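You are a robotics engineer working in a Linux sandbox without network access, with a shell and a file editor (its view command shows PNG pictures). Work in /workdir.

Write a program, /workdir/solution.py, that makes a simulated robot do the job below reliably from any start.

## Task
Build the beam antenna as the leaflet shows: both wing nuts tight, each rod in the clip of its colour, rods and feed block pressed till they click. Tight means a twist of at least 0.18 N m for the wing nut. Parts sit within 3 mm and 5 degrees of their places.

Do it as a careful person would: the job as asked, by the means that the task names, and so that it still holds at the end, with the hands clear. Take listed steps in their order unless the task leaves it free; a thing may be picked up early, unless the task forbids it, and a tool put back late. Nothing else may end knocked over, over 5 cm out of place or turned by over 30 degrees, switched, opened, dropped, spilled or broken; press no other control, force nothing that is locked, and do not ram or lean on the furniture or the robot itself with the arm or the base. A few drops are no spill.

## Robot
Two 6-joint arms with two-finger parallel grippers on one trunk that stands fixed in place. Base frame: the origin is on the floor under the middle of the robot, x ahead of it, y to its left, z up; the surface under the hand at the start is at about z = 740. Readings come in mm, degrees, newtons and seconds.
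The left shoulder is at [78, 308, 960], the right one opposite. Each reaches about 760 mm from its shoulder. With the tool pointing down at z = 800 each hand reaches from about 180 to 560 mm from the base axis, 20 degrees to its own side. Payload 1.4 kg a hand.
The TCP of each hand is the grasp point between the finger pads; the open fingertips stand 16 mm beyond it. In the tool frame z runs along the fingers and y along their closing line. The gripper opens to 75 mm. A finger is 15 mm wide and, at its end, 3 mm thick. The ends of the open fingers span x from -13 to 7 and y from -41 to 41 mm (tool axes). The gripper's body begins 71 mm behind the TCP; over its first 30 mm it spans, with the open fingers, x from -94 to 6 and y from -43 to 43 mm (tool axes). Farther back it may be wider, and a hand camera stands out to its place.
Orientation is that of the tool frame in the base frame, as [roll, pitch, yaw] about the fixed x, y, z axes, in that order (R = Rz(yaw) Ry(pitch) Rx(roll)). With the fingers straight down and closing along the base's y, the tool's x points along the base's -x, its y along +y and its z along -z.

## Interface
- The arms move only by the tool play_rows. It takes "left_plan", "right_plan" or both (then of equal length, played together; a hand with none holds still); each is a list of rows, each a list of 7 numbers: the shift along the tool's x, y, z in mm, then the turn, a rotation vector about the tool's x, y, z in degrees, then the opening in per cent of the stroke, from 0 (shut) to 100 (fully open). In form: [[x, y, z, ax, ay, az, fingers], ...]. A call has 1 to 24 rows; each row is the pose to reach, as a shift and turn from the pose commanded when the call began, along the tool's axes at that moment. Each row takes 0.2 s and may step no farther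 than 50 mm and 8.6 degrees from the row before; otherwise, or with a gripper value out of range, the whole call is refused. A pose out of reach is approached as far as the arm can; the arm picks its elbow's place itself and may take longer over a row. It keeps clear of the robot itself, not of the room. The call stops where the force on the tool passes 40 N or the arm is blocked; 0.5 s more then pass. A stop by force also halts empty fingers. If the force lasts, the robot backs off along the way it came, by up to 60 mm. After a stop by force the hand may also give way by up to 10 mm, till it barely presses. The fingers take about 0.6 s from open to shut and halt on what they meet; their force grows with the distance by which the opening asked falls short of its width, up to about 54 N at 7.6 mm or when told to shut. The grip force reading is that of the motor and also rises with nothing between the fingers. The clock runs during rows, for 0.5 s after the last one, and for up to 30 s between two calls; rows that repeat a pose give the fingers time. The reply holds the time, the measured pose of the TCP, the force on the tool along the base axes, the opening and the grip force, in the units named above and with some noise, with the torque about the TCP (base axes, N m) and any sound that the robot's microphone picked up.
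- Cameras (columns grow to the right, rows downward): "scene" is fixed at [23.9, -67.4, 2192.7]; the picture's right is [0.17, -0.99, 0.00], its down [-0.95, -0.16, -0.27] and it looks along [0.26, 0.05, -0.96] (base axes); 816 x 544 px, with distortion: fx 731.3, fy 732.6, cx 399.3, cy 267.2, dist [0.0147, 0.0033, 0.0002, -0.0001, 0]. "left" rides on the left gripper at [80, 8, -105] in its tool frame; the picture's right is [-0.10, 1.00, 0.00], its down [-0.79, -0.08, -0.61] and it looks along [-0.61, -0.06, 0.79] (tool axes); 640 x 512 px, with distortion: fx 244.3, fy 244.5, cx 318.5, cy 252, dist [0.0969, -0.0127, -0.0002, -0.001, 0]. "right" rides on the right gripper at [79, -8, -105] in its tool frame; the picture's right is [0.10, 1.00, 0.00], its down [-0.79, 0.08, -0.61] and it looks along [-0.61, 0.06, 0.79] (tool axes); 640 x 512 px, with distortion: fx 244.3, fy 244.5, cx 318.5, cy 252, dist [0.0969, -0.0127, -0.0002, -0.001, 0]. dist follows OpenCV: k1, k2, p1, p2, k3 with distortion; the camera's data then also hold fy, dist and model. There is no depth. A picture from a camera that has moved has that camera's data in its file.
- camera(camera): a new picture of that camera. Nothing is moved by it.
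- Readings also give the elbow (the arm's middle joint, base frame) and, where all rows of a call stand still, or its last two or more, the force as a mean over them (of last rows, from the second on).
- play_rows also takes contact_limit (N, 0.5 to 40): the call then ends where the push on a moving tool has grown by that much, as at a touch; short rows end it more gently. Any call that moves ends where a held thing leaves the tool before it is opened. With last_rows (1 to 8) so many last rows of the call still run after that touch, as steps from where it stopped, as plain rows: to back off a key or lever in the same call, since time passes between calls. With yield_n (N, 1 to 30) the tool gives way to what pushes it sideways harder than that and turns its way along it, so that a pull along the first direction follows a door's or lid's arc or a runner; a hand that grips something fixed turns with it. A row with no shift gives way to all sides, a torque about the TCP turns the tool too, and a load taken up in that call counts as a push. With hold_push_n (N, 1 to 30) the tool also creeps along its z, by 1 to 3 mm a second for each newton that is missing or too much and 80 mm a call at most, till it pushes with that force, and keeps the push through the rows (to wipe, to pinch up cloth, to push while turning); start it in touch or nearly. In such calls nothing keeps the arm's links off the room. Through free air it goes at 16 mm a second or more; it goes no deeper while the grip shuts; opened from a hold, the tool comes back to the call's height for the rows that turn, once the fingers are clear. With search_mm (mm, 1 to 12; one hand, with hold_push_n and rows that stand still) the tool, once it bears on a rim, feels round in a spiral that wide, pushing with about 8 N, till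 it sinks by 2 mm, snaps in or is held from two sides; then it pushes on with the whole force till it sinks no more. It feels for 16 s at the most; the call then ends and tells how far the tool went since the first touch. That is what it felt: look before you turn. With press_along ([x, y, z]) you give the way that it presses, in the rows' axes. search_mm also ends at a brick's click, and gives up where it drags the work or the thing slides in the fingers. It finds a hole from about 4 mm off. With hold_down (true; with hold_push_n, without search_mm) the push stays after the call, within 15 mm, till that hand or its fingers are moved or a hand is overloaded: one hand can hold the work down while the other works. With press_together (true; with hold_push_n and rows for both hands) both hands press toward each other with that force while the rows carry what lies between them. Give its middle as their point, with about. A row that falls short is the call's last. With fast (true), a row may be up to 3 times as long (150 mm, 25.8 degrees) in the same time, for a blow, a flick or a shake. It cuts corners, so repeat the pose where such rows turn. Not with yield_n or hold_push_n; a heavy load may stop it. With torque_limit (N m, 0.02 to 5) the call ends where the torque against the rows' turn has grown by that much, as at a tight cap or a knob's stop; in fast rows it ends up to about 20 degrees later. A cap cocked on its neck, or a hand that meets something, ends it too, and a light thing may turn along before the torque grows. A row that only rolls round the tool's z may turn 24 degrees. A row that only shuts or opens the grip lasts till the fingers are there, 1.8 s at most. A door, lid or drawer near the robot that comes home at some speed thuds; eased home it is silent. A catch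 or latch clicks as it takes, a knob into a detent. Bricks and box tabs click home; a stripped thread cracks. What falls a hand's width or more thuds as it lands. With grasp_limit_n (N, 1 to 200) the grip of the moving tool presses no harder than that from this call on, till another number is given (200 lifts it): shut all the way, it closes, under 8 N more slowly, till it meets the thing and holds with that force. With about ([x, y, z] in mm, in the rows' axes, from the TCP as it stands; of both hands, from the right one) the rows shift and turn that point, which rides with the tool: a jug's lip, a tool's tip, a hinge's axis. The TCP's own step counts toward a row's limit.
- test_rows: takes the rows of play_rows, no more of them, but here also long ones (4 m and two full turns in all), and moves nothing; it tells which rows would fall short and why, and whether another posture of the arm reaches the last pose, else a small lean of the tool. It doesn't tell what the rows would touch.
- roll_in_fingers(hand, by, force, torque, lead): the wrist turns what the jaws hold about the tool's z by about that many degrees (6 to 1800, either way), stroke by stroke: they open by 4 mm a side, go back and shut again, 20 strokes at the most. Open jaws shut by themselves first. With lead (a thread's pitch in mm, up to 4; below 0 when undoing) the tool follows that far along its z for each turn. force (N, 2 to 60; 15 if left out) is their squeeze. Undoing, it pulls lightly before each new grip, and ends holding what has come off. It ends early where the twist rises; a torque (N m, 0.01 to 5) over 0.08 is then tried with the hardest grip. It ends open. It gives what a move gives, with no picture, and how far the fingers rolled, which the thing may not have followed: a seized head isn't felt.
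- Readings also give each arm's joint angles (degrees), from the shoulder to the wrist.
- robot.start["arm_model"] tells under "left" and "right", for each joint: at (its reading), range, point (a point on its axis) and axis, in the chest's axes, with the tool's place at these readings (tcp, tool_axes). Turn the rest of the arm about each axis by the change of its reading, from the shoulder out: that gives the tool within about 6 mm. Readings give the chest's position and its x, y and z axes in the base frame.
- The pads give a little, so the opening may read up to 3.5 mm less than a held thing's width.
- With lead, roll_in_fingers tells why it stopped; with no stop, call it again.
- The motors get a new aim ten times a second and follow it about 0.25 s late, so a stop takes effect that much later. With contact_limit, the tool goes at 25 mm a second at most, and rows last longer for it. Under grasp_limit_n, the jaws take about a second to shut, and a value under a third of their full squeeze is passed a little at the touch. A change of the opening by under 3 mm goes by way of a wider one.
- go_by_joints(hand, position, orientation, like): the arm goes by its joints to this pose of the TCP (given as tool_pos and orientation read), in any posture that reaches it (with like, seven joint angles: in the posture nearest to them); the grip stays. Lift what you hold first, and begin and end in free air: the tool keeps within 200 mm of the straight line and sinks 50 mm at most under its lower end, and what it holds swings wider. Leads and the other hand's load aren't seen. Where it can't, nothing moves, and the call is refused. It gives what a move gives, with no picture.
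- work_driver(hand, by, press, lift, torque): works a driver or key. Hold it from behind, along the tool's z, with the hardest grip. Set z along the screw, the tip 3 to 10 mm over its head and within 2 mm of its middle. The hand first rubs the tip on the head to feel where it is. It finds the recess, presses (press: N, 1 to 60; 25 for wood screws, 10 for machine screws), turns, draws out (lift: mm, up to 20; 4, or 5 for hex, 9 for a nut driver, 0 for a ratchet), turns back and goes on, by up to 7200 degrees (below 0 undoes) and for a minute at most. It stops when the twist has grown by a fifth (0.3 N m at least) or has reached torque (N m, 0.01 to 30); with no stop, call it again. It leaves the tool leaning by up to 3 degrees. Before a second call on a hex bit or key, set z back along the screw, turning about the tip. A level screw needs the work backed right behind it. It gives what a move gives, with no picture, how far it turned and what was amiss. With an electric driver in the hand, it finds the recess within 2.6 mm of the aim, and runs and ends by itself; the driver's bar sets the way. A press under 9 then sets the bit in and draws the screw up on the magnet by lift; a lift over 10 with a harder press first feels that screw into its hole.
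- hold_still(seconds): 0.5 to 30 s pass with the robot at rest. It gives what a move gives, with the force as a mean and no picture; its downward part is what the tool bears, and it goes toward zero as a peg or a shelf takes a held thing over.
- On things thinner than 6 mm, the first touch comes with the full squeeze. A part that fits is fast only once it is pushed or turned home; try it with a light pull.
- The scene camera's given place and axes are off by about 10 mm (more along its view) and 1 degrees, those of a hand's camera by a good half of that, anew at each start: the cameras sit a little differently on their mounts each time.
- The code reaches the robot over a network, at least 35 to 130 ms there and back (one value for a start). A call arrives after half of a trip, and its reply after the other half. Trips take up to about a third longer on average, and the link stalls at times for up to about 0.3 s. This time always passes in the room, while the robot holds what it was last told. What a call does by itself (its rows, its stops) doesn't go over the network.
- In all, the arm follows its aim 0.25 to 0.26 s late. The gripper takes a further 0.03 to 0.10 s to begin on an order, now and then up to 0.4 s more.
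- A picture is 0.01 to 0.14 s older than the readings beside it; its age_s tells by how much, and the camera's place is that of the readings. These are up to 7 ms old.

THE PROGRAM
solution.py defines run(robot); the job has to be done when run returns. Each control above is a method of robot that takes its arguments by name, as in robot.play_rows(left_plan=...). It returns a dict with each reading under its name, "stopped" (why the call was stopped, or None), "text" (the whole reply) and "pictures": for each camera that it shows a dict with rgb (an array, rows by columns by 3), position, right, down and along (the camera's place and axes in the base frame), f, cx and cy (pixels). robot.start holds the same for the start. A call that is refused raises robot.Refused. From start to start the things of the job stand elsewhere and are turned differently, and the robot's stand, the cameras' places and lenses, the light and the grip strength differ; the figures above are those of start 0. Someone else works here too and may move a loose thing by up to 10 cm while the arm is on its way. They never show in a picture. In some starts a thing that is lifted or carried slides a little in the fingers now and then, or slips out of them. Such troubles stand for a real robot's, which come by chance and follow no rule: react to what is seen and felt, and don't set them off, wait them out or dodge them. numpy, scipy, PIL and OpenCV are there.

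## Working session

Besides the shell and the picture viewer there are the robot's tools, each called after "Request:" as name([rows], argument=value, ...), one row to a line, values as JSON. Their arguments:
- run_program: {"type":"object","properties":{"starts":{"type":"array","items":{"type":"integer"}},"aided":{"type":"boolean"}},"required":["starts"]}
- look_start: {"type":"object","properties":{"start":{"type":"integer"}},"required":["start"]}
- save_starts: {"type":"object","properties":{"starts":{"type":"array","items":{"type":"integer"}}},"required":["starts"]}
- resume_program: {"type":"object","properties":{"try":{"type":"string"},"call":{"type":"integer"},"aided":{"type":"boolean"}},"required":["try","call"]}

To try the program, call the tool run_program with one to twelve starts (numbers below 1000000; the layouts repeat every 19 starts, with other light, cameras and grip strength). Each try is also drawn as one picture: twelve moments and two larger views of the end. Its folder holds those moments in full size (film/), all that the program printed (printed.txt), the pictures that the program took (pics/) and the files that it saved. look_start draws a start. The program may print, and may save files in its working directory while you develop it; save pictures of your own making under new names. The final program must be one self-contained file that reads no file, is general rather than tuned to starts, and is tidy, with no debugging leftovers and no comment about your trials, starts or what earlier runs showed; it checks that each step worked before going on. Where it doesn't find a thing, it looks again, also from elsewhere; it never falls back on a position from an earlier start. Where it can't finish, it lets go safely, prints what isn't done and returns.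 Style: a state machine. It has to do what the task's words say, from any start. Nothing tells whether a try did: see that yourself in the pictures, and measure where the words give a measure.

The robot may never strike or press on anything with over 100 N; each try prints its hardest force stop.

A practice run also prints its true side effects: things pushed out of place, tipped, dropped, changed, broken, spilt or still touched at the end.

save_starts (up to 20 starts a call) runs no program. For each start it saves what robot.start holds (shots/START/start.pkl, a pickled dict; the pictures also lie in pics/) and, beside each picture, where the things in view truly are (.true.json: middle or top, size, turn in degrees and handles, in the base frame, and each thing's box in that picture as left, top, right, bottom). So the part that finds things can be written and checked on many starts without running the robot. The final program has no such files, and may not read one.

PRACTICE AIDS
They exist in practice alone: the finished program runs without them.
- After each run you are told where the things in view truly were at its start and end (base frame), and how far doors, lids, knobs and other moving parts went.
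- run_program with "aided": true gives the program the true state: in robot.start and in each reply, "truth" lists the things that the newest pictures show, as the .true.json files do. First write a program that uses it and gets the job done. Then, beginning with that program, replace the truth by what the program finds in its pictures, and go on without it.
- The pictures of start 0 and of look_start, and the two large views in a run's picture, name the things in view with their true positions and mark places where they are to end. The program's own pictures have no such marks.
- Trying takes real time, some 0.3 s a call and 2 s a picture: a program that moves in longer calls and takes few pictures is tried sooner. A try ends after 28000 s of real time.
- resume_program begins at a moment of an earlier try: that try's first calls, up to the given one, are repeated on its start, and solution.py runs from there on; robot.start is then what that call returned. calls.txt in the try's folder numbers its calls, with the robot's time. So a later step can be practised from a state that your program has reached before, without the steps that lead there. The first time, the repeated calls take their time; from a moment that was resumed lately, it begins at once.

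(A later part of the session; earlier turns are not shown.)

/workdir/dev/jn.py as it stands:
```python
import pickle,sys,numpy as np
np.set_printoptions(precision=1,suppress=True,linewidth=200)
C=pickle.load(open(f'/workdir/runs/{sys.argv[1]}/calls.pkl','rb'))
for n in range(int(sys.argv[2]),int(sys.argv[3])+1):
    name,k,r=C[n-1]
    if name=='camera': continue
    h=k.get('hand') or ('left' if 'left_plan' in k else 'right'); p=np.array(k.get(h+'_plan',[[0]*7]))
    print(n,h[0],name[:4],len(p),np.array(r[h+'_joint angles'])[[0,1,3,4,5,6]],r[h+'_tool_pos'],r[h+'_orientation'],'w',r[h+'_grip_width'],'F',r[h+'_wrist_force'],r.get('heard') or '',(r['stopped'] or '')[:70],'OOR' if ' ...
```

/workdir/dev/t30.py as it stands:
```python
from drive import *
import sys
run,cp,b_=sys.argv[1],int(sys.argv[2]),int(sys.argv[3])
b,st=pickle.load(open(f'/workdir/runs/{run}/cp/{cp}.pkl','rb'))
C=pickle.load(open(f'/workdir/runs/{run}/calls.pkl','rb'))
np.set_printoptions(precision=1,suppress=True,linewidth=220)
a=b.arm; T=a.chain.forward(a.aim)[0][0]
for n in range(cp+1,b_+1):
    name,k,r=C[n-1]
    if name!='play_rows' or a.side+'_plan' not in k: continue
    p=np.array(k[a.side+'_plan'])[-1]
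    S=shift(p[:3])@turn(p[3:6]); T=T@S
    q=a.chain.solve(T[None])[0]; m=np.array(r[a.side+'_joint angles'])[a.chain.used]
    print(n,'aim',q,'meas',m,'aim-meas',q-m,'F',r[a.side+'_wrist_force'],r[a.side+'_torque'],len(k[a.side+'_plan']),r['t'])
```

```bash
cd /workdir
cat src/d_things.py; cat dev/t18.py; cd dev; ./lg 029_start53 552 562; ./lg 029_start54 165 182
```

```text
# ---------------------------------------------------------------------------- the kit and the hand

TABLE, MAT, BOOM_TOP, CLIP_TOP, STUD_TOP = 740.0, 752.0, 785.7, 794.0, 797.2
MAT_LOW, MAT_HIGH = np.array([-195.0, -430.0]), np.array([145.0, 430.0])
STUDS = (218.0, 160.0)
CLIPS = {"black": 116, "white": 64, "brown": 22, "red": -22, "orange": -68, "yellow": -116, "green": -166, "blue": -218}
LENGTHS = {"black": 176, "white": 164, "brown": 154, "red": 150, "orange": 146, "yellow": 142, "green": 138,
           "blue": 134}
HOLDERS = list(itertools.product((-130, -60, 10, 80), (-338, 338)))
STROKE = 75.0


def board_shape():
    """The work board with its cradle, holders, rails and pegs."""
    shape = Shape(2.5)
    for side in (-1, 1):
        for y in (189, 0, -191):
            shape.box((side * 16.3 - 5.4, y - 9, MAT), (side * 16.3 + 5.4, y + 9, 777.5), 0.8)
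        shape.box((-14.6, side * 240.45 - 3.05, MAT), (14.6, side * 240.45 + 3.05, 777.1), 0.8)
    for place in HOLDERS:
        shape.socket(place, (11.15, 12.1), (6.8, 7.8), MAT, 763.5)
    shape.socket((-143, -140), (11.2, 9.2), (6.8, 4.7), MAT, 763.6)
    for y in (158, 122):
        shape.box((-165, y - 5, MAT), (-121, y + 5, 765.3), 0.8)
    for y in (35, -40):
        shape.cylinder((-143, y, MAT), (-143, y, 759.8), 2.2, (False, True))
    shape.spacing = 8
    shape.box([*MAT_LOW, TABLE], [*MAT_HIGH, MAT], foot=False)
    return shape.done()


def boom_shape():
    shape = Shape(2.5)
    shape.box((-9.6, -234.3, 765.7), (9.6, 234.3, BOOM_TOP))
    for y in CLIPS.values():
        shape.socket((0, y), (10.15, 9.2), (7.05, 6.0), BOOM_TOP, 794.3)
        shape.box((-10.15, y - 9.2, 771.8), (10.15, y + 9.2, BOOM_TOP), edges=False)
        for side in (-1, 1):
            shape.edge((side * 10.15, y - 9.2, 771.8), (side * 10.15, y + 9.2, 771.8), side * X, -Z)
            for end in (-1, 1):
                corner = np.array([side * 10.15, y + end * 9.2, 0])
                shape.edge(corner + 771.8 * Z, corner + BOOM_TOP * Z, side * X, end * Y)
    for y in STUDS:
        shape.cylinder((0, y, BOOM_TOP), (0, y, STUD_TOP), 2.6, (False, True))
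    return shape.done()


def rod_shape(colour):
    """A rod along y, on its plug."""
    shape = Shape(1.5)
    shape.box((-10, -14, 8), (10, 14, 23.8), 1.2)
    shape.box((-5.9, -6.9, 0), (5.9, 6.9, 8.5))
    if colour == "white":
        shape.socket((0, 0), (6.9, 8.95), (5.2, 7.2), 23.8, 31.8)
    shape.spacing = 3
    for side in (-1, 1):
        shape.cylinder((0, side * 14, 15.8), (0, side * LENGTHS[colour] / 2, 15.8), 3, (False, True))
    return shape.done()


def feed_shape():
    shape = Shape(1.5)
    shape.box((-10, -15, 7), (10, 15, 23), 1.5)
    shape.box((-4, -6, 0), (4, 6, 7.5))
    shape.cylinder((0, 0, 23), (0, 0, 30.6), 3.2, (False, True))
    return shape.done()


def nut_shape():
    """A wing nut with its wings along x."""
    shape = Shape(1.0)
    shape.cylinder((0, 0, 0), (0, 0, 9.1), 6)
    shape.circle(9.1 * Z, Z, 3, hole=True)
    shape.circle(0 * Z, -Z, 3, hole=True)
    wing = [(5, 1.45), (9.6, 4.05), (15.9, 11.3), (15.6, 19.1), (10.8, 19.7), (5, 9.05)]
    for side in (-1, 1):
        shape.plate([(side * x, z) for x, z in wing], 1.3, range(5))
    return shape.done()


def bracket_shape():
    """The mast bracket with its holes along x."""
    shape = Shape(2.0)
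    shape.box((-42, -17.9, 0), (42, 17.9, 4.2))
    for x in (-29, 29):
        shape.circle(np.array([x, 0, 4.2]), Z, 3.7, hole=True)
        shape.circle(np.array([x, 0, 0]), -Z, 3.7, hole=True)
    shape.box((-7.3, -17, 2.5), (7.3, 17, 12), 1.5, foot=False)
    shape.spacing = 4
    for x in (-4.9, -3.3, -0.8, 0.8, 3.3, 4.9):
        shape.edge((x, -15, 12.3), (x, 15, 12.3), Z, Z)
    return shape.done()


# Cross-sections of a finger: z, front and back x, and inner and outer y from its pad.
FINGER = [(16, 5.7, -3.8, 0, 2.75), (8, 6.2, -11.2, 0, 4.15), (-2, 6, -20.7, 0.3, 5.6), (-20, 7.3, -34.7, 1.1, 9.8),
          (-38, 6.5, -44, 2.4, 18.7), (-55, 6.5, -75, 3, 24.5), (-71, 6, -94, 3, 24.5)]


def finger_rings(opening, side):
    return [np.array([(x, side * (opening / 2 + y), z)
                      for x, y in ((front, outer), (front, inner), (back, inner), (back, inner + 2))])
            for z, front, back, inner, outer in FINGER]


@functools.lru_cache(maxsize=64)
def hand_shape(opening):
    """The fingers and the gripper's body, in the tool frame."""
    shape = Shape(1.5)
    for side in (-1, 1):
        rings = finger_rings(opening, side)
        shape.edge(rings[0][0], rings[0][1], X, Z, count=2)
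        shape.edge(rings[0][1], rings[0][2], -side * Y, Z)
        for k, (a, b) in enumerate(zip(rings, rings[1:])):
            if k < 4:
                shape.edge(a[0], b[0], X, unit(side * Y + 0.5 * Z - 0.3 * X))
                shape.edge(a[1], b[1], X, -side * Y)
                shape.edge(a[2], b[2], -X, -side * Y)
            shape.solid(np.vstack([a, b]))
    shape.box((-94, -50, -105), (8, 50, -54), edges=False)
    shape.box((-80, -38, -170), (-5, 38, -100), edges=False)
    return shape.done()


@functools.lru_cache(maxsize=64)
def hand_balls(opening):
    """Balls (x, y, z, radius) that cover the hand, with more to spare the farther they are from the fingertips."""
    balls, table = [], np.array(FINGER, float)[::-1]
    for z in (14.7, 12, 9, 5.5, 1.5, -3, -8.5, -15, -23, -32, -42, -53, -65):
        front, back, inner, outer = (np.interp(z, table[:, 0], column) for column in table[:, 1:].T)
        for share in np.linspace(0, 1, int((front - back) / (3 + 0.11 * (16 - z))) + 1):
            half = np.interp(share, (0, 1), ((outer - inner) / 2, 1.2))
            x = np.interp(share, (0, 1), (front - (outer - inner) / 2, back + 1.2))
            balls += [(x, side * (opening / 2 + inner + half), z, half + 0.05 * (16 - z)) for side in (-1, 1)]
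    balls += [(x, y, -83, 15) for x in (-84, -64, -44, -24, -4) for y in (-33, -16, 0, 16, 33)]
    balls += [(0, y, -62, 11) for y in (-36, -18, 0, 18, 36)]
    balls += [(85, y, -112, 15) for y in (-8, 8)] + [(x, 0, -115, 11) for x in (5, 20, 35, 50, 65)]
    balls += [(-44, 0, z, radius) for z, radius in ((-115, 38), (-150, 42), (-190, 48), (-230, 48))]
    return np.array(balls)


BOARD, BOOM = board_shape(), boom_shape()
FIXTURE = joined([(BOARD, np.eye(4)), (BOOM, np.eye(4))])
SHAPES = {**{colour: rod_shape(colour) for colour in CLIPS}, "feed": feed_shape(), "nut": nut_shape(),
          "bracket": bracket_shape()}
from t14 import *
def sim(bench,arms,G,n,coming=(),away=None):
    out=''
    for hop in range(4):
        r=Route(G[kind_of(n)],bench,n,coming,away); p=r.pick()
        if not np.isfinite(p.cost): return out+'!pick',False
        fetch=p.before is not p.after and not np.allclose(p.before,p.after) or p.width<7
        out+=f"{p.cost:.1f}{p.arm.side[0]}{'F' if fetch else ''}{p.width:.0f}/{tilts(bench.loose[n]@p.before):.0f}"
        p.arm.opening=p.width-1; d=r.destination(p.arm,inverse(p.after),.4+hop*.7)
        if d is None: return out+'!dest',False
        if d[1]: return out+f">{tilts(d[0]@p.after):.0f}",True
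        P=d[0]; k=kind_of(n); best=min((T for _,f,T in other_ways(k,P)),key=lambda T:norm(rotvec(T@inverse(P))))
        bench.loose[n]=best; out+=f"@{P[0,3]:.0f},{P[1,3]:.0f}{'s' if best[2,2]<.5 else ''} "
        if coming or away is not None: return out,True
    return out+'!loop',False
if __name__=='__main__':
  for s in map(int,sys.argv[1:]):
    bench,arms=setup(s); t0=time.time(); G={k:Grasps(k,arms) for k in RESTS}; out=[]
    for i,n in enumerate(ORDER):
        for j,o in enumerate(ORDER[i+1:],i+1):
            P=bench.loose[o]
            if i and norm((P-bench.boom@seats(n)[0])[:2,3])>280: continue
            g=G[kind_of(o)]; now=g.gripping(P,bench.obstacles(o)).min(); ob=bench.obstacles(o,upcoming(bench,[n])); then=g.gripping(P,ob).min()+(np.inf if covered(o,P,ob,SKY) else 0)
            if then>2 or then>now+.8: out.append(f"[{o}:{now:.1f}>{then:.1f} {sim(bench,arms,G,o,ORDER[i:j])[0]}]")
        o,ok=sim(bench,arms,G,n)
        if not ok or '@' in o or float(o[:3])>1.5: out.append(f"{n}:{o}")
        bench.mount(n,seats(n)[0]@shift(0,0,-6.2*('nut' in n)))
    print(s,round(time.time()-t0),*out,flush=True)
554 at grasp [0.27 0.0 0.6 -0.0 0.0 0.1 ] [-1.5 1.1 1.1]
556 grip 19.2 0.61 0.6 [0.7 0.0 0.4 0.2 -0.4 -0.4] [1.4 -0.1 -0.3 0.9 -0.6 0. ]
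556 == PRESS brown
557 press 5 [0.22 -0.9 -0.7 -0.3 1.4 -0.5] [-2.1 0.8 9.4] False
558 press 9 [-1.1 -1.57 -2.4 -0.2 1.3 -0.5] [-0.2 1.4 9.8] False
559 press 13 [-3.76 -2.1 -4.0 -0.1 1.3 -0.8 ] [0.9 -1.2 11.4] False
560 TROUBLE the left arm stopped: stopped in row 3 (left hand): the arm was blocked; the commanded pose is now the measured one
560 == RECOVER brown
560 lift out 1 [0. 0. 26.]
561 == CARRY brown
562 load 0.59 0.7 18.9 [0.2 -0.1 -0.2 0.4 0.0 -0.3] [0.4 -0.2 -0.4 0.2 -1.1 0.2]
562 destination 1.07 True [-0.0 24.6 785.7]
166 at grasp [-1.2 1.48 0.6 -0.0 0.1 0.1] [0.8 0.3 -0.9]
168 grip 37.2 0.45 0.7 [-0.5 -1.5 -0.0 0.4 0.3 -1.8] [-0.4 0.3 -3.5 15.6 7.6 3.3]
168 lift out 1 [0. 0. 26.]
169 == CARRY bracket
170 load 0.76 0.7 37.2 [0.0 -0.0 -0.1 -0.1 0.0 -0.0] [0.1 -0.0 -0.3 -0.1 0.2 -0.0]
170 destination inf False None
171 == PUT_DOWN bracket
172 load 0.81 0.8 37.2 [-0.0 -0.0 0.1 -0.2 -0.0 0.0] [-0.1 0.0 0.5 -0.1 -0.3 0.0]
174 put [-1.15 -2.1 -1.3 -0.3 0.7 0.0] [-0.6 -0.3 2.6]
177 follow bracket 0.32 0.4 [0.4 -0.9 0.0 0.0 0.0 0.7] [1.4 -2.4 -0.3 -0.4 -0.9 2.4]
177 LOST bracket [-165.19 -54.5 763.1]
177 == SEEK
181 seen bracket 0.75 0.2 [-165.3 -56.4 761.8] 14.85
181 == SEEK
181 == CHOOSE
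181 plan bracket 1.39 right 18.5 30.5 False 4.87
181 == PICK bracket
```

```bash
cd /workdir && ls && wc -l src/*.py
```

```text
build.py
dev
out
pics
runs
shots
solution.py
src
start0
stub.py
v
   100 src/a_geometry.py
   155 src/b_shapes.py
   209 src/c_views.py
   147 src/d_things.py
   184 src/e_chain.py
   181 src/f_board.py
   296 src/f_parts.py
   330 src/g_arm.py
   342 src/h_route.py
   683 src/i_job.py
  2627 total
```

```bash
cd /workdir && cat src/g_arm.py
```

```text
# ---------------------------------------------------------------------------- one arm

BACK_OFF, RISE, SKY = 32.0, 26.0, 90.0


class Trouble(Exception):
    """A step did not work as planned."""


def read_pose(reply, side):
    T = shift(reply[side + "_tool_pos"])
    T[:3, :3] = Rotation.from_euler("xyz", reply[side + "_orientation"], degrees=True).as_matrix()
    return T


def row_lengths(poses):
    """The steps between these poses, as shares of the longest step that a row may take."""
    steps = differences(poses[1:], poses[:-1])
    return np.maximum(np.linalg.norm(steps[:, :3], axis=1) / 50, np.linalg.norm(steps[:, 3:], axis=1) / 8.6)


class Arm:
    """Moves one hand to true poses on the bench, allowing for the soft joints and their friction."""

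    STIFFNESS = np.radians([80, 80, 80, 10, 10, 10])
    FRICTION = np.array([[-0.24, -0.85, -0.55, -0.35, -0.3, -0.3], [0.26, 0.85, 0.4, 0.35, 0.3, 0.33]])
    TUCKED = np.array([0, 5, 95, 76, 90, 0.0])

    def __init__(self, robot, side, bench):
        self.robot, self.side, self.bench, self.sign = robot, side, bench, 1 if side == "left" else -1
        self.chain = Chain(robot.start["arm_model"][side], np.array(robot.start["chest position"]))
        self.mount = inverse(read_pose(robot.start, side)) @ View(robot.start["pictures"][side]).pose
        self.calibration = Calibration(self.chain, np.eye(4), self.mount)
        self.correction, self.load, self.clicked = np.eye(4), None, False
        self.parking = self.TUCKED + [40 * self.sign * self.chain.axes[0, 2], 0, 0, 0, 0, 0]
        self.take(robot.start)
        self.aim, self.asked, self.aim_known = self.joints, STROKE, False

    def take(self, reply):
        self.reply = reply
        self.joints = self.chain.solve(read_pose(reply, self.side)[None])[0]
        self.opening = float(reply[self.side + "_grip_width"])
        self.force = np.array(reply[self.side + "_wrist_force"], float)
        self.torque = np.array(reply[self.side + "_torque"], float)
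        self.clicked |= any(sound in str(reply.get("heard")) for sound in ("snap", "click"))

    @property
    def slack(self):
        return self.aim - self.joints

    @property
    def pose(self):
        return self.correction @ self.calibration.tools(self.joints, self.slack)[0]

    @property
    def base(self):
        return carry(self.calibration.stand, self.chain.points[0])

    def solve(self, poses, slack=0.0):
        return self.calibration.joints(inverse(self.correction) @ np.reshape(poses, (-1, 4, 4)), slack)

    def poses(self, joints):
        return self.correction @ self.calibration.tools(joints)

    def room(self, poses):
        return self.chain.room(self.solve(poses))

    def strain(self, tools):
        """A cost for rows of tool poses, and the ways to and from them, that grows as the joints near their limits."""
        back, room = inverse(self.calibration.stand), np.full(len(tools), np.inf)
        for moved in (tools, tools @ shift(0, 0, -BACK_OFF), shift(0, 0, RISE) @ tools):
            if (near := room > 0).any():
                joints = self.chain.solve(back @ moved[near]) - self.calibration.usual_errors
                room[near] = np.minimum(room[near], self.chain.room(joints) + (0 if moved is tools else 2))
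        return np.where(room > 0, (np.maximum(0, 16 - room) / 14) ** 2 + 0.4 * np.maximum(0, 4 - room), np.inf)

    def balls(self, opening=None):
        """The balls that cover the hand and its load."""
        hand = hand_balls(round(self.opening if opening is None else max(opening, self.opening)))
        return hand if self.load is None else np.vstack([hand, part_balls(*self.load)])

    def effort(self, joints, force, point=(0, 0, 0), torque=(0, 0, 0)):
        """How far the aim must lead these joints to put this force at a point of the tool, and this torque."""
        tool, axes, points = self.chain.forward(joints)
        back = self.calibration.stand[:3, :3].T
        lever = (tool[:, :3, :3] @ np.array(point, float) + tool[:, :3, 3])[:, None] - points
        moment = cross(lever, (np.array(force, float) @ back.T).reshape(-1, 1, 3)) / 1000 + back @ np.array(torque)
        return (axes * moment).sum(2) / self.STIFFNESS

    def jump(self, joints):
        """Goes to a posture in free air by an absolute order, after which the aim is known exactly."""
        tool = self.chain.forward(joints)[0][0]
        like = np.zeros(7)
        like[self.chain.used] = joints
        self.take(self.robot.go_by_joints(
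            hand=self.side, position=tool[:3, 3].tolist(), like=like.tolist(),
            orientation=Rotation.from_matrix(tool[:3, :3]).as_euler("xyz", degrees=True).tolist()))
        self.aim, self.aim_known = np.array(joints, float), not self.reply["stopped"]

    def play(self, aims, opening=None, **options):
        """Plays rows through these aims of the joints, with more rows where the steps are too long.

        The fingers open at once, but close only when the arm has arrived.
        """
        aims = np.vstack([self.aim, aims])
        while (lengths := row_lengths(self.chain.forward(aims)[0])).max() > 0.97:
            long = np.flatnonzero(lengths > 0.97)
            aims = np.insert(aims, long + 1, (aims[long] + aims[long + 1]) / 2, axis=0)
        opening = self.asked if opening is None else opening
        aims, openings = aims[1:], np.where((aims[:-1] == aims[-1]).all(1), opening, max(opening, self.asked))
        while len(aims):
            tools = self.chain.forward(np.vstack([self.aim, aims[:24]]))[0]
            steps = differences(inverse(tools[0]) @ tools[1:], np.eye(4)[None])
            steps = steps[:np.argmax(np.r_[np.linalg.norm(steps[:, 3:], axis=1), 999] > 168)]
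            rows = np.c_[steps, 100 * openings[:len(steps)] / STROKE].round(4).tolist()
            self.asked = openings[len(rows) - 1]
            self.take(self.robot.play_rows(**{self.side + "_plan": rows}, **options))
            if self.reply["stopped"] or "out of reach" in self.reply["text"]:
                self.aim, self.aim_known = self.joints, False
                raise Trouble(f"the {self.side} arm stopped: {self.reply['stopped'] or 'out of reach'}")
            self.aim, aims, openings = aims[len(rows) - 1], aims[len(rows):], openings[len(rows):]

    def grip(self, opening, rows=3):
        self.play([self.aim] * rows, opening)

    def lead(self, path):
        """How far the aim must lead each posture of a path for the joints to overcome their friction."""
        lead, anchor, leads = self.slack.clip(*self.FRICTION), self.joints, []
        for joints in path:
            moved = abs(joints - anchor) > 0.03
            lead = np.where(moved, np.where(joints > anchor, self.FRICTION[1], self.FRICTION[0]), lead)
            anchor = np.where(moved, joints, anchor)
            leads.append(lead)
        return np.array(leads)

    def travel(self, path, pace=0.8, opening=None, rest=1):
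        """Follows a path of postures from the present one, easing in and out; pace 1 is the top speed."""
        path = np.vstack([self.joints, path])
        bends = abs(np.diff(path[:, 2])) / 12
        gone = np.r_[0, np.cumsum(np.maximum(row_lengths(self.chain.forward(path)[0]), bends) + 1e-6)]
        ramp = 1 + 2.5 * min(1, pace + 0.2)
        count = int(np.ceil(gone[-1] / pace + ramp))
        k = np.arange(count) + 0.5
        speed = np.minimum(1, np.minimum(k / ramp, ((count - k) / (ramp + 0.5)) ** 1.5))
        steps = np.column_stack([np.interp(np.cumsum(speed) / speed.sum() * gone[-1], gone, q) for q in path.T])
        aims = steps + self.lead(steps)
        self.play(np.vstack([aims, *[aims[-1]] * rest]), opening)

    def transit(self, goal, opening=None, rises=2):
        """Goes to a posture through free air, on as low a way as clears everything."""
        if not self.aim_known:
            self.jump(self.joints)
        self.correction = np.eye(4)
        obstacles, balls, share = self.bench.obstacles(), self.balls(opening), np.linspace(0, 1, 49)[:, None]
        best = None
        for tuck, lift in ((0, 0), (0, 4), (0.15, 3), (0, 9), (0.3, 6), (0.1, 14), (0.5, 9), (0.8, 9), (1, 15)):
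            wait = min(0.25, 0.012 * lift + 0.2 * tuck)
            path = self.joints + (goal - self.joints) * ease((share - wait) / (1 - 2 * wait))
            rise = ease(np.minimum(share, 1 - share) / 0.35)
            path += rise * (tuck * (self.TUCKED - path) * [0, 1, 1, 1, 1, 0] - [0, lift, 0, 0, 0, 0])
            poses = self.poses(path)
            gaps, gone = obstacles.clearance(poses, balls), np.r_[0, np.cumsum(row_lengths(poses))]
            wanted = np.minimum(14, np.minimum(gaps[0] + 12 * gone, gaps[-1] + 12 * (gone[-1] - gone)) - 1)
            lack = (wanted - gaps).max()
            if best is None or lack < best[0]:
                best = lack, path, (gaps - np.minimum(4 if rises else 1, wanted)).min()
            if lack <= 0:
                break
        if best[2] > -1:
            self.travel(best[1][1:], 0.85, opening, 2)
        elif rises:
            self.lift_out()
            self.transit(goal, opening, rises - 1)
        else:
            raise Trouble(f"the {self.side} arm has no free way")

    def approach(self, goal, opening=None):
        """Goes to a pose near the work, from above unless the hand is already there."""
        off, above = difference(goal, self.pose), shift(0, 0, RISE) @ goal
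        if norm(off[:3]) > 15 or norm(off[3:]) > 12 or not self.aim_known:
            self.transit(self.solve(above if self.room(above)[0] > 0 else goal)[0], opening)
        self.slide(goal, 0.35, opening, 2)

    def rise(self, height=RISE, pace=0.35):
        self.slide(shift(0, 0, height) @ self.pose, pace, rest=2)

    def lift_out(self):
        """Lifts the hand and its load, first drawing them sideways from under anything that lies above."""
        obstacles, balls, pose = self.bench.obstacles(), self.balls(), self.pose

        def cost(way):
            out_of_reach = max(0, -self.room([shift(corner) @ pose for corner in way]).min())
            return obstacles.shortfall(pose, balls, [*way, way[-1] + SKY * Z]) + out_of_reach + norm(way[-1][:2]) / 60

        ways = [[RISE * Z]]
        if obstacles.shortfall(pose, balls, [SKY * Z]) > 0.5:
            for height, length, yaw in itertools.product((5, 12), (15, 30, 50, 80), range(0, 360, 30)):
                aside = carry(turn(yaw * Z), length * X)
                ways.append([height * Z, height * Z + aside, RISE * Z + aside])
        *via, goal = (shift(corner) @ pose for corner in min(ways, key=cost))
        note("lift out", len(ways), goal[:3, 3] - pose[:3, 3])
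        self.slide(goal, 0.2 if via else 0.35, rest=2, via=via)

    def let_go(self, opening):
        self.load = None
        self.grip(opening)

    def back_off(self):
        self.slide(self.pose @ shift(0, 0, -BACK_OFF), 0.3, rest=2)

    def press(self, tool, force, point):
        """Presses straight down with a point of the tool, which meets firm ground when the tool has this pose."""
        joints = self.solve(tool)
        aim = joints[0] + self.effort(joints, -force * Z, point)[0]
        aim += 0.5 * self.lead(self.solve(shift(0, 0, -3) @ tool))[0] * (force > 0)
        self.play([self.aim + share * (aim - self.aim) for share in (0.35, 0.7, 1)])

    def park(self):
        if abs(self.joints - self.parking).max() > 4:
            self.transit(self.parking)

    def viewpoint(self, target, height, swing=0):
        """A posture with the hand at this height from which the camera looks as steeply as it can at the target."""
        azimuth, mount = heading(target - self.base), self.calibration.mount
        sight, poses, slants = unit(mount[:3, 2] - 0.38 * mount[:3, 1]), [], []
        for lean, back, side in itertools.product(range(0, 41, 8), (6, 0), (0, -25, 25)):
            T = turn(azimuth * Z) @ turn(-lean * Y) @ turn((swing + side) * Z) @ turn(back * Y) @ DOWN
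            ray, eye = T[:3, :3] @ sight, T[:3, :3] @ mount[:3, 3]
            distance = (height + eye[2] - target[2]) / max(-ray[2], 0.2)
            poses.append(shift(target - distance * ray - eye) @ T)
            slants.append(distance + abs(side))
        poses = np.array(poses)
        good = (self.room(poses) > 6) & (self.bench.obstacles().clearance(poses, self.balls(STROKE)) > 10)
        return self.solve(poses[np.argmin(np.where(good, slants, np.inf))])[0] if good.any() else None

    def line(self, start, goal):
        """The postures along a straight line between two poses."""
        count = int(3 * row_lengths(np.array([start, goal]))[0]) + 1
        return self.solve([blend(start, goal, (k + 1) / count) for k in range(count)])

    def slide(self, goal, pace=0.3, opening=None, rest=1, via=()):
        path = np.vstack([self.line(*ends) for ends in zip((self.pose, *via), (*via, goal))])
        if self.chain.room(path).min() < -6:
            raise Trouble(f"the {self.side} arm cannot reach there")
        lead = self.lead(path)[-1]
        self.travel(path + self.solve(goal, lead) - path[-1], pace, opening, rest)

    def settle(self, goal, within=0.7, tries=4, point=(0, 0, 0), height=2.0):
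        """Nudges the joints, each from the side on which it rests, till a point of the tool is at its goal."""
        for attempt in range(tries + 1):
            off = difference(goal @ shift(point), self.pose @ shift(point))
            if attempt == tries or (norm(off[:2]) < within and abs(off[2]) < height and norm(off[3:]) < 1.5):
                return off
            error, due = self.nudges(off, point, np.array([within, within, height, 1.5, 1.5, 1.5]))
            lead = np.where(due, self.FRICTION[(error > 0).astype(int), range(6)], self.slack)
            lead = np.where(due & (self.slack * error > 0), (lead + self.slack) / 2, lead)
            play = self.calibration.errors(self.joints, lead) - self.calibration.errors(self.joints, self.slack)
            aim = self.joints + error - play[0] + lead
            self.play([self.aim + share * (aim - self.aim) for share in (0.6, 0.9, 1)])

    def nudges(self, off, point, tolerance):
        """The turns of as few joints as will do, for a small move of a point of the tool."""
        place = self.poses(self.joints + np.vstack([np.zeros(6), 0.1 * np.eye(6)])) @ shift(point)
        J = differences(place[1:], place[:1]).T / 0.1 / tolerance[:, None]
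        best = None
        for due in itertools.product((False, True), repeat=6):
            used = J * due
            error = np.linalg.solve(used.T @ used + 0.05 * np.eye(6), used.T @ (off / tolerance))
            flips = np.array(due) * (0.1 + 0.15 * (self.slack * error < 0))
            cost = norm(J @ error - off / tolerance) ** 2 + flips.sum() + 0.05 * error @ error
            if best is None or cost < best[0]:
                best = cost, error, np.array(due)
        return best[1:]

    def picture(self):
        picture = self.robot.camera(camera=self.side)["pictures"][self.side]
        self.joints = self.chain.solve((View(picture).pose @ inverse(self.mount))[None])[0]
        return picture

    def study_fingers(self, pictures, opening):
        """Finds how the camera sits on the hand from pictures of the empty fingers."""
        views = [View(picture) for picture in pictures]
        for view in views:
            view.pose = self.calibration.mount
        shape, eye, doubt = hand_shape(round(opening, 1)), views[0].pose[:3, 3], Calibration.DOUBT[30:]
        starts = sorted(itertools.product((0, -5, 5, -10, 10), (0, -4, 4, -8, 8), (0, -7, 7, -14, 14)), key=norm)
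        results = []
        for start in starts:
            results.append(fit(shape, shift(start), views, doubt, (6, 4, 2), prior=np.eye(4), most=120, pivot=eye))
            if len(results) > 6 and max(result[1] for result in results) > 0.78:
                break
        pose = max(results, key=lambda result: result[1])[0]
        pose, found, information = fit(shape, pose, views, doubt, (3, 2), prior=np.eye(4), pivot=eye)
        if found > 0.55:
            self.calibration.add_glance(inverse(pose) @ views[0].pose, information / len(views))
        return found

    def look(self, picture=None, learn=True):
        """Takes a picture and locates it on the bench, which also teaches the calibration and finds the boom."""
        view, calibration, bench = View(picture or self.picture()), self.calibration, self.bench
        view.pose, doubt = calibration.expect(self.joints, self.slack)
        if not learn:
            doubt = doubt + spread(1.5, 1.5, 2, 0.3, 0.3, 0.3)
        expected, tool = view.pose, view.pose @ inverse(calibration.mount)
        hide_hand(view, tool, self.opening, 3 if calibration.glances else 14)
        others = [(shape_of(self.load[0]), tool @ self.load[1])] if self.load else []
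        blur = 240 * np.sqrt(np.trace(doubt[:3, :3]) / 200 ** 2 + np.radians(1) ** 2 * np.trace(doubt[3:, 3:]))
        start = find_board(view, doubt) if blur > 9 else None
        pose, view.found, information, boom = bench.locate(view, doubt, (7, 4, 2), others, start)
        if view.found < 0.55:
            pose, view.found, information, boom = bench.locate(view, 9 * doubt, (14, 8, 4, 2), others, start)
        view.doubt = doubt
        if view.found > 0.52:
            view.pose, bench.boom = pose, boom
            view.doubt = np.linalg.inv(np.linalg.inv(doubt) + calibration.trust(information))
            if learn:
                calibration.add_sight(self.joints, self.slack, pose, information)
        self.correction = view.pose @ inverse(calibration.expect(self.joints, self.slack)[0])
        view.tool = view.pose @ inverse(calibration.mount)
        note("look", self.side, view.found, difference(pose, expected), "boom", carry(bench.boom, BOOM.middle) - BOOM.middle, view)
        return view

    def close_up(self, view):
        """The same picture in the tool's frame, for a look at what the fingers hold."""
        view = copy.copy(view)
        view.pose, view.doubt = self.calibration.mount, Calibration.GRAIN
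        hide_hand(view, np.eye(4), self.opening, 1)
        return view
```

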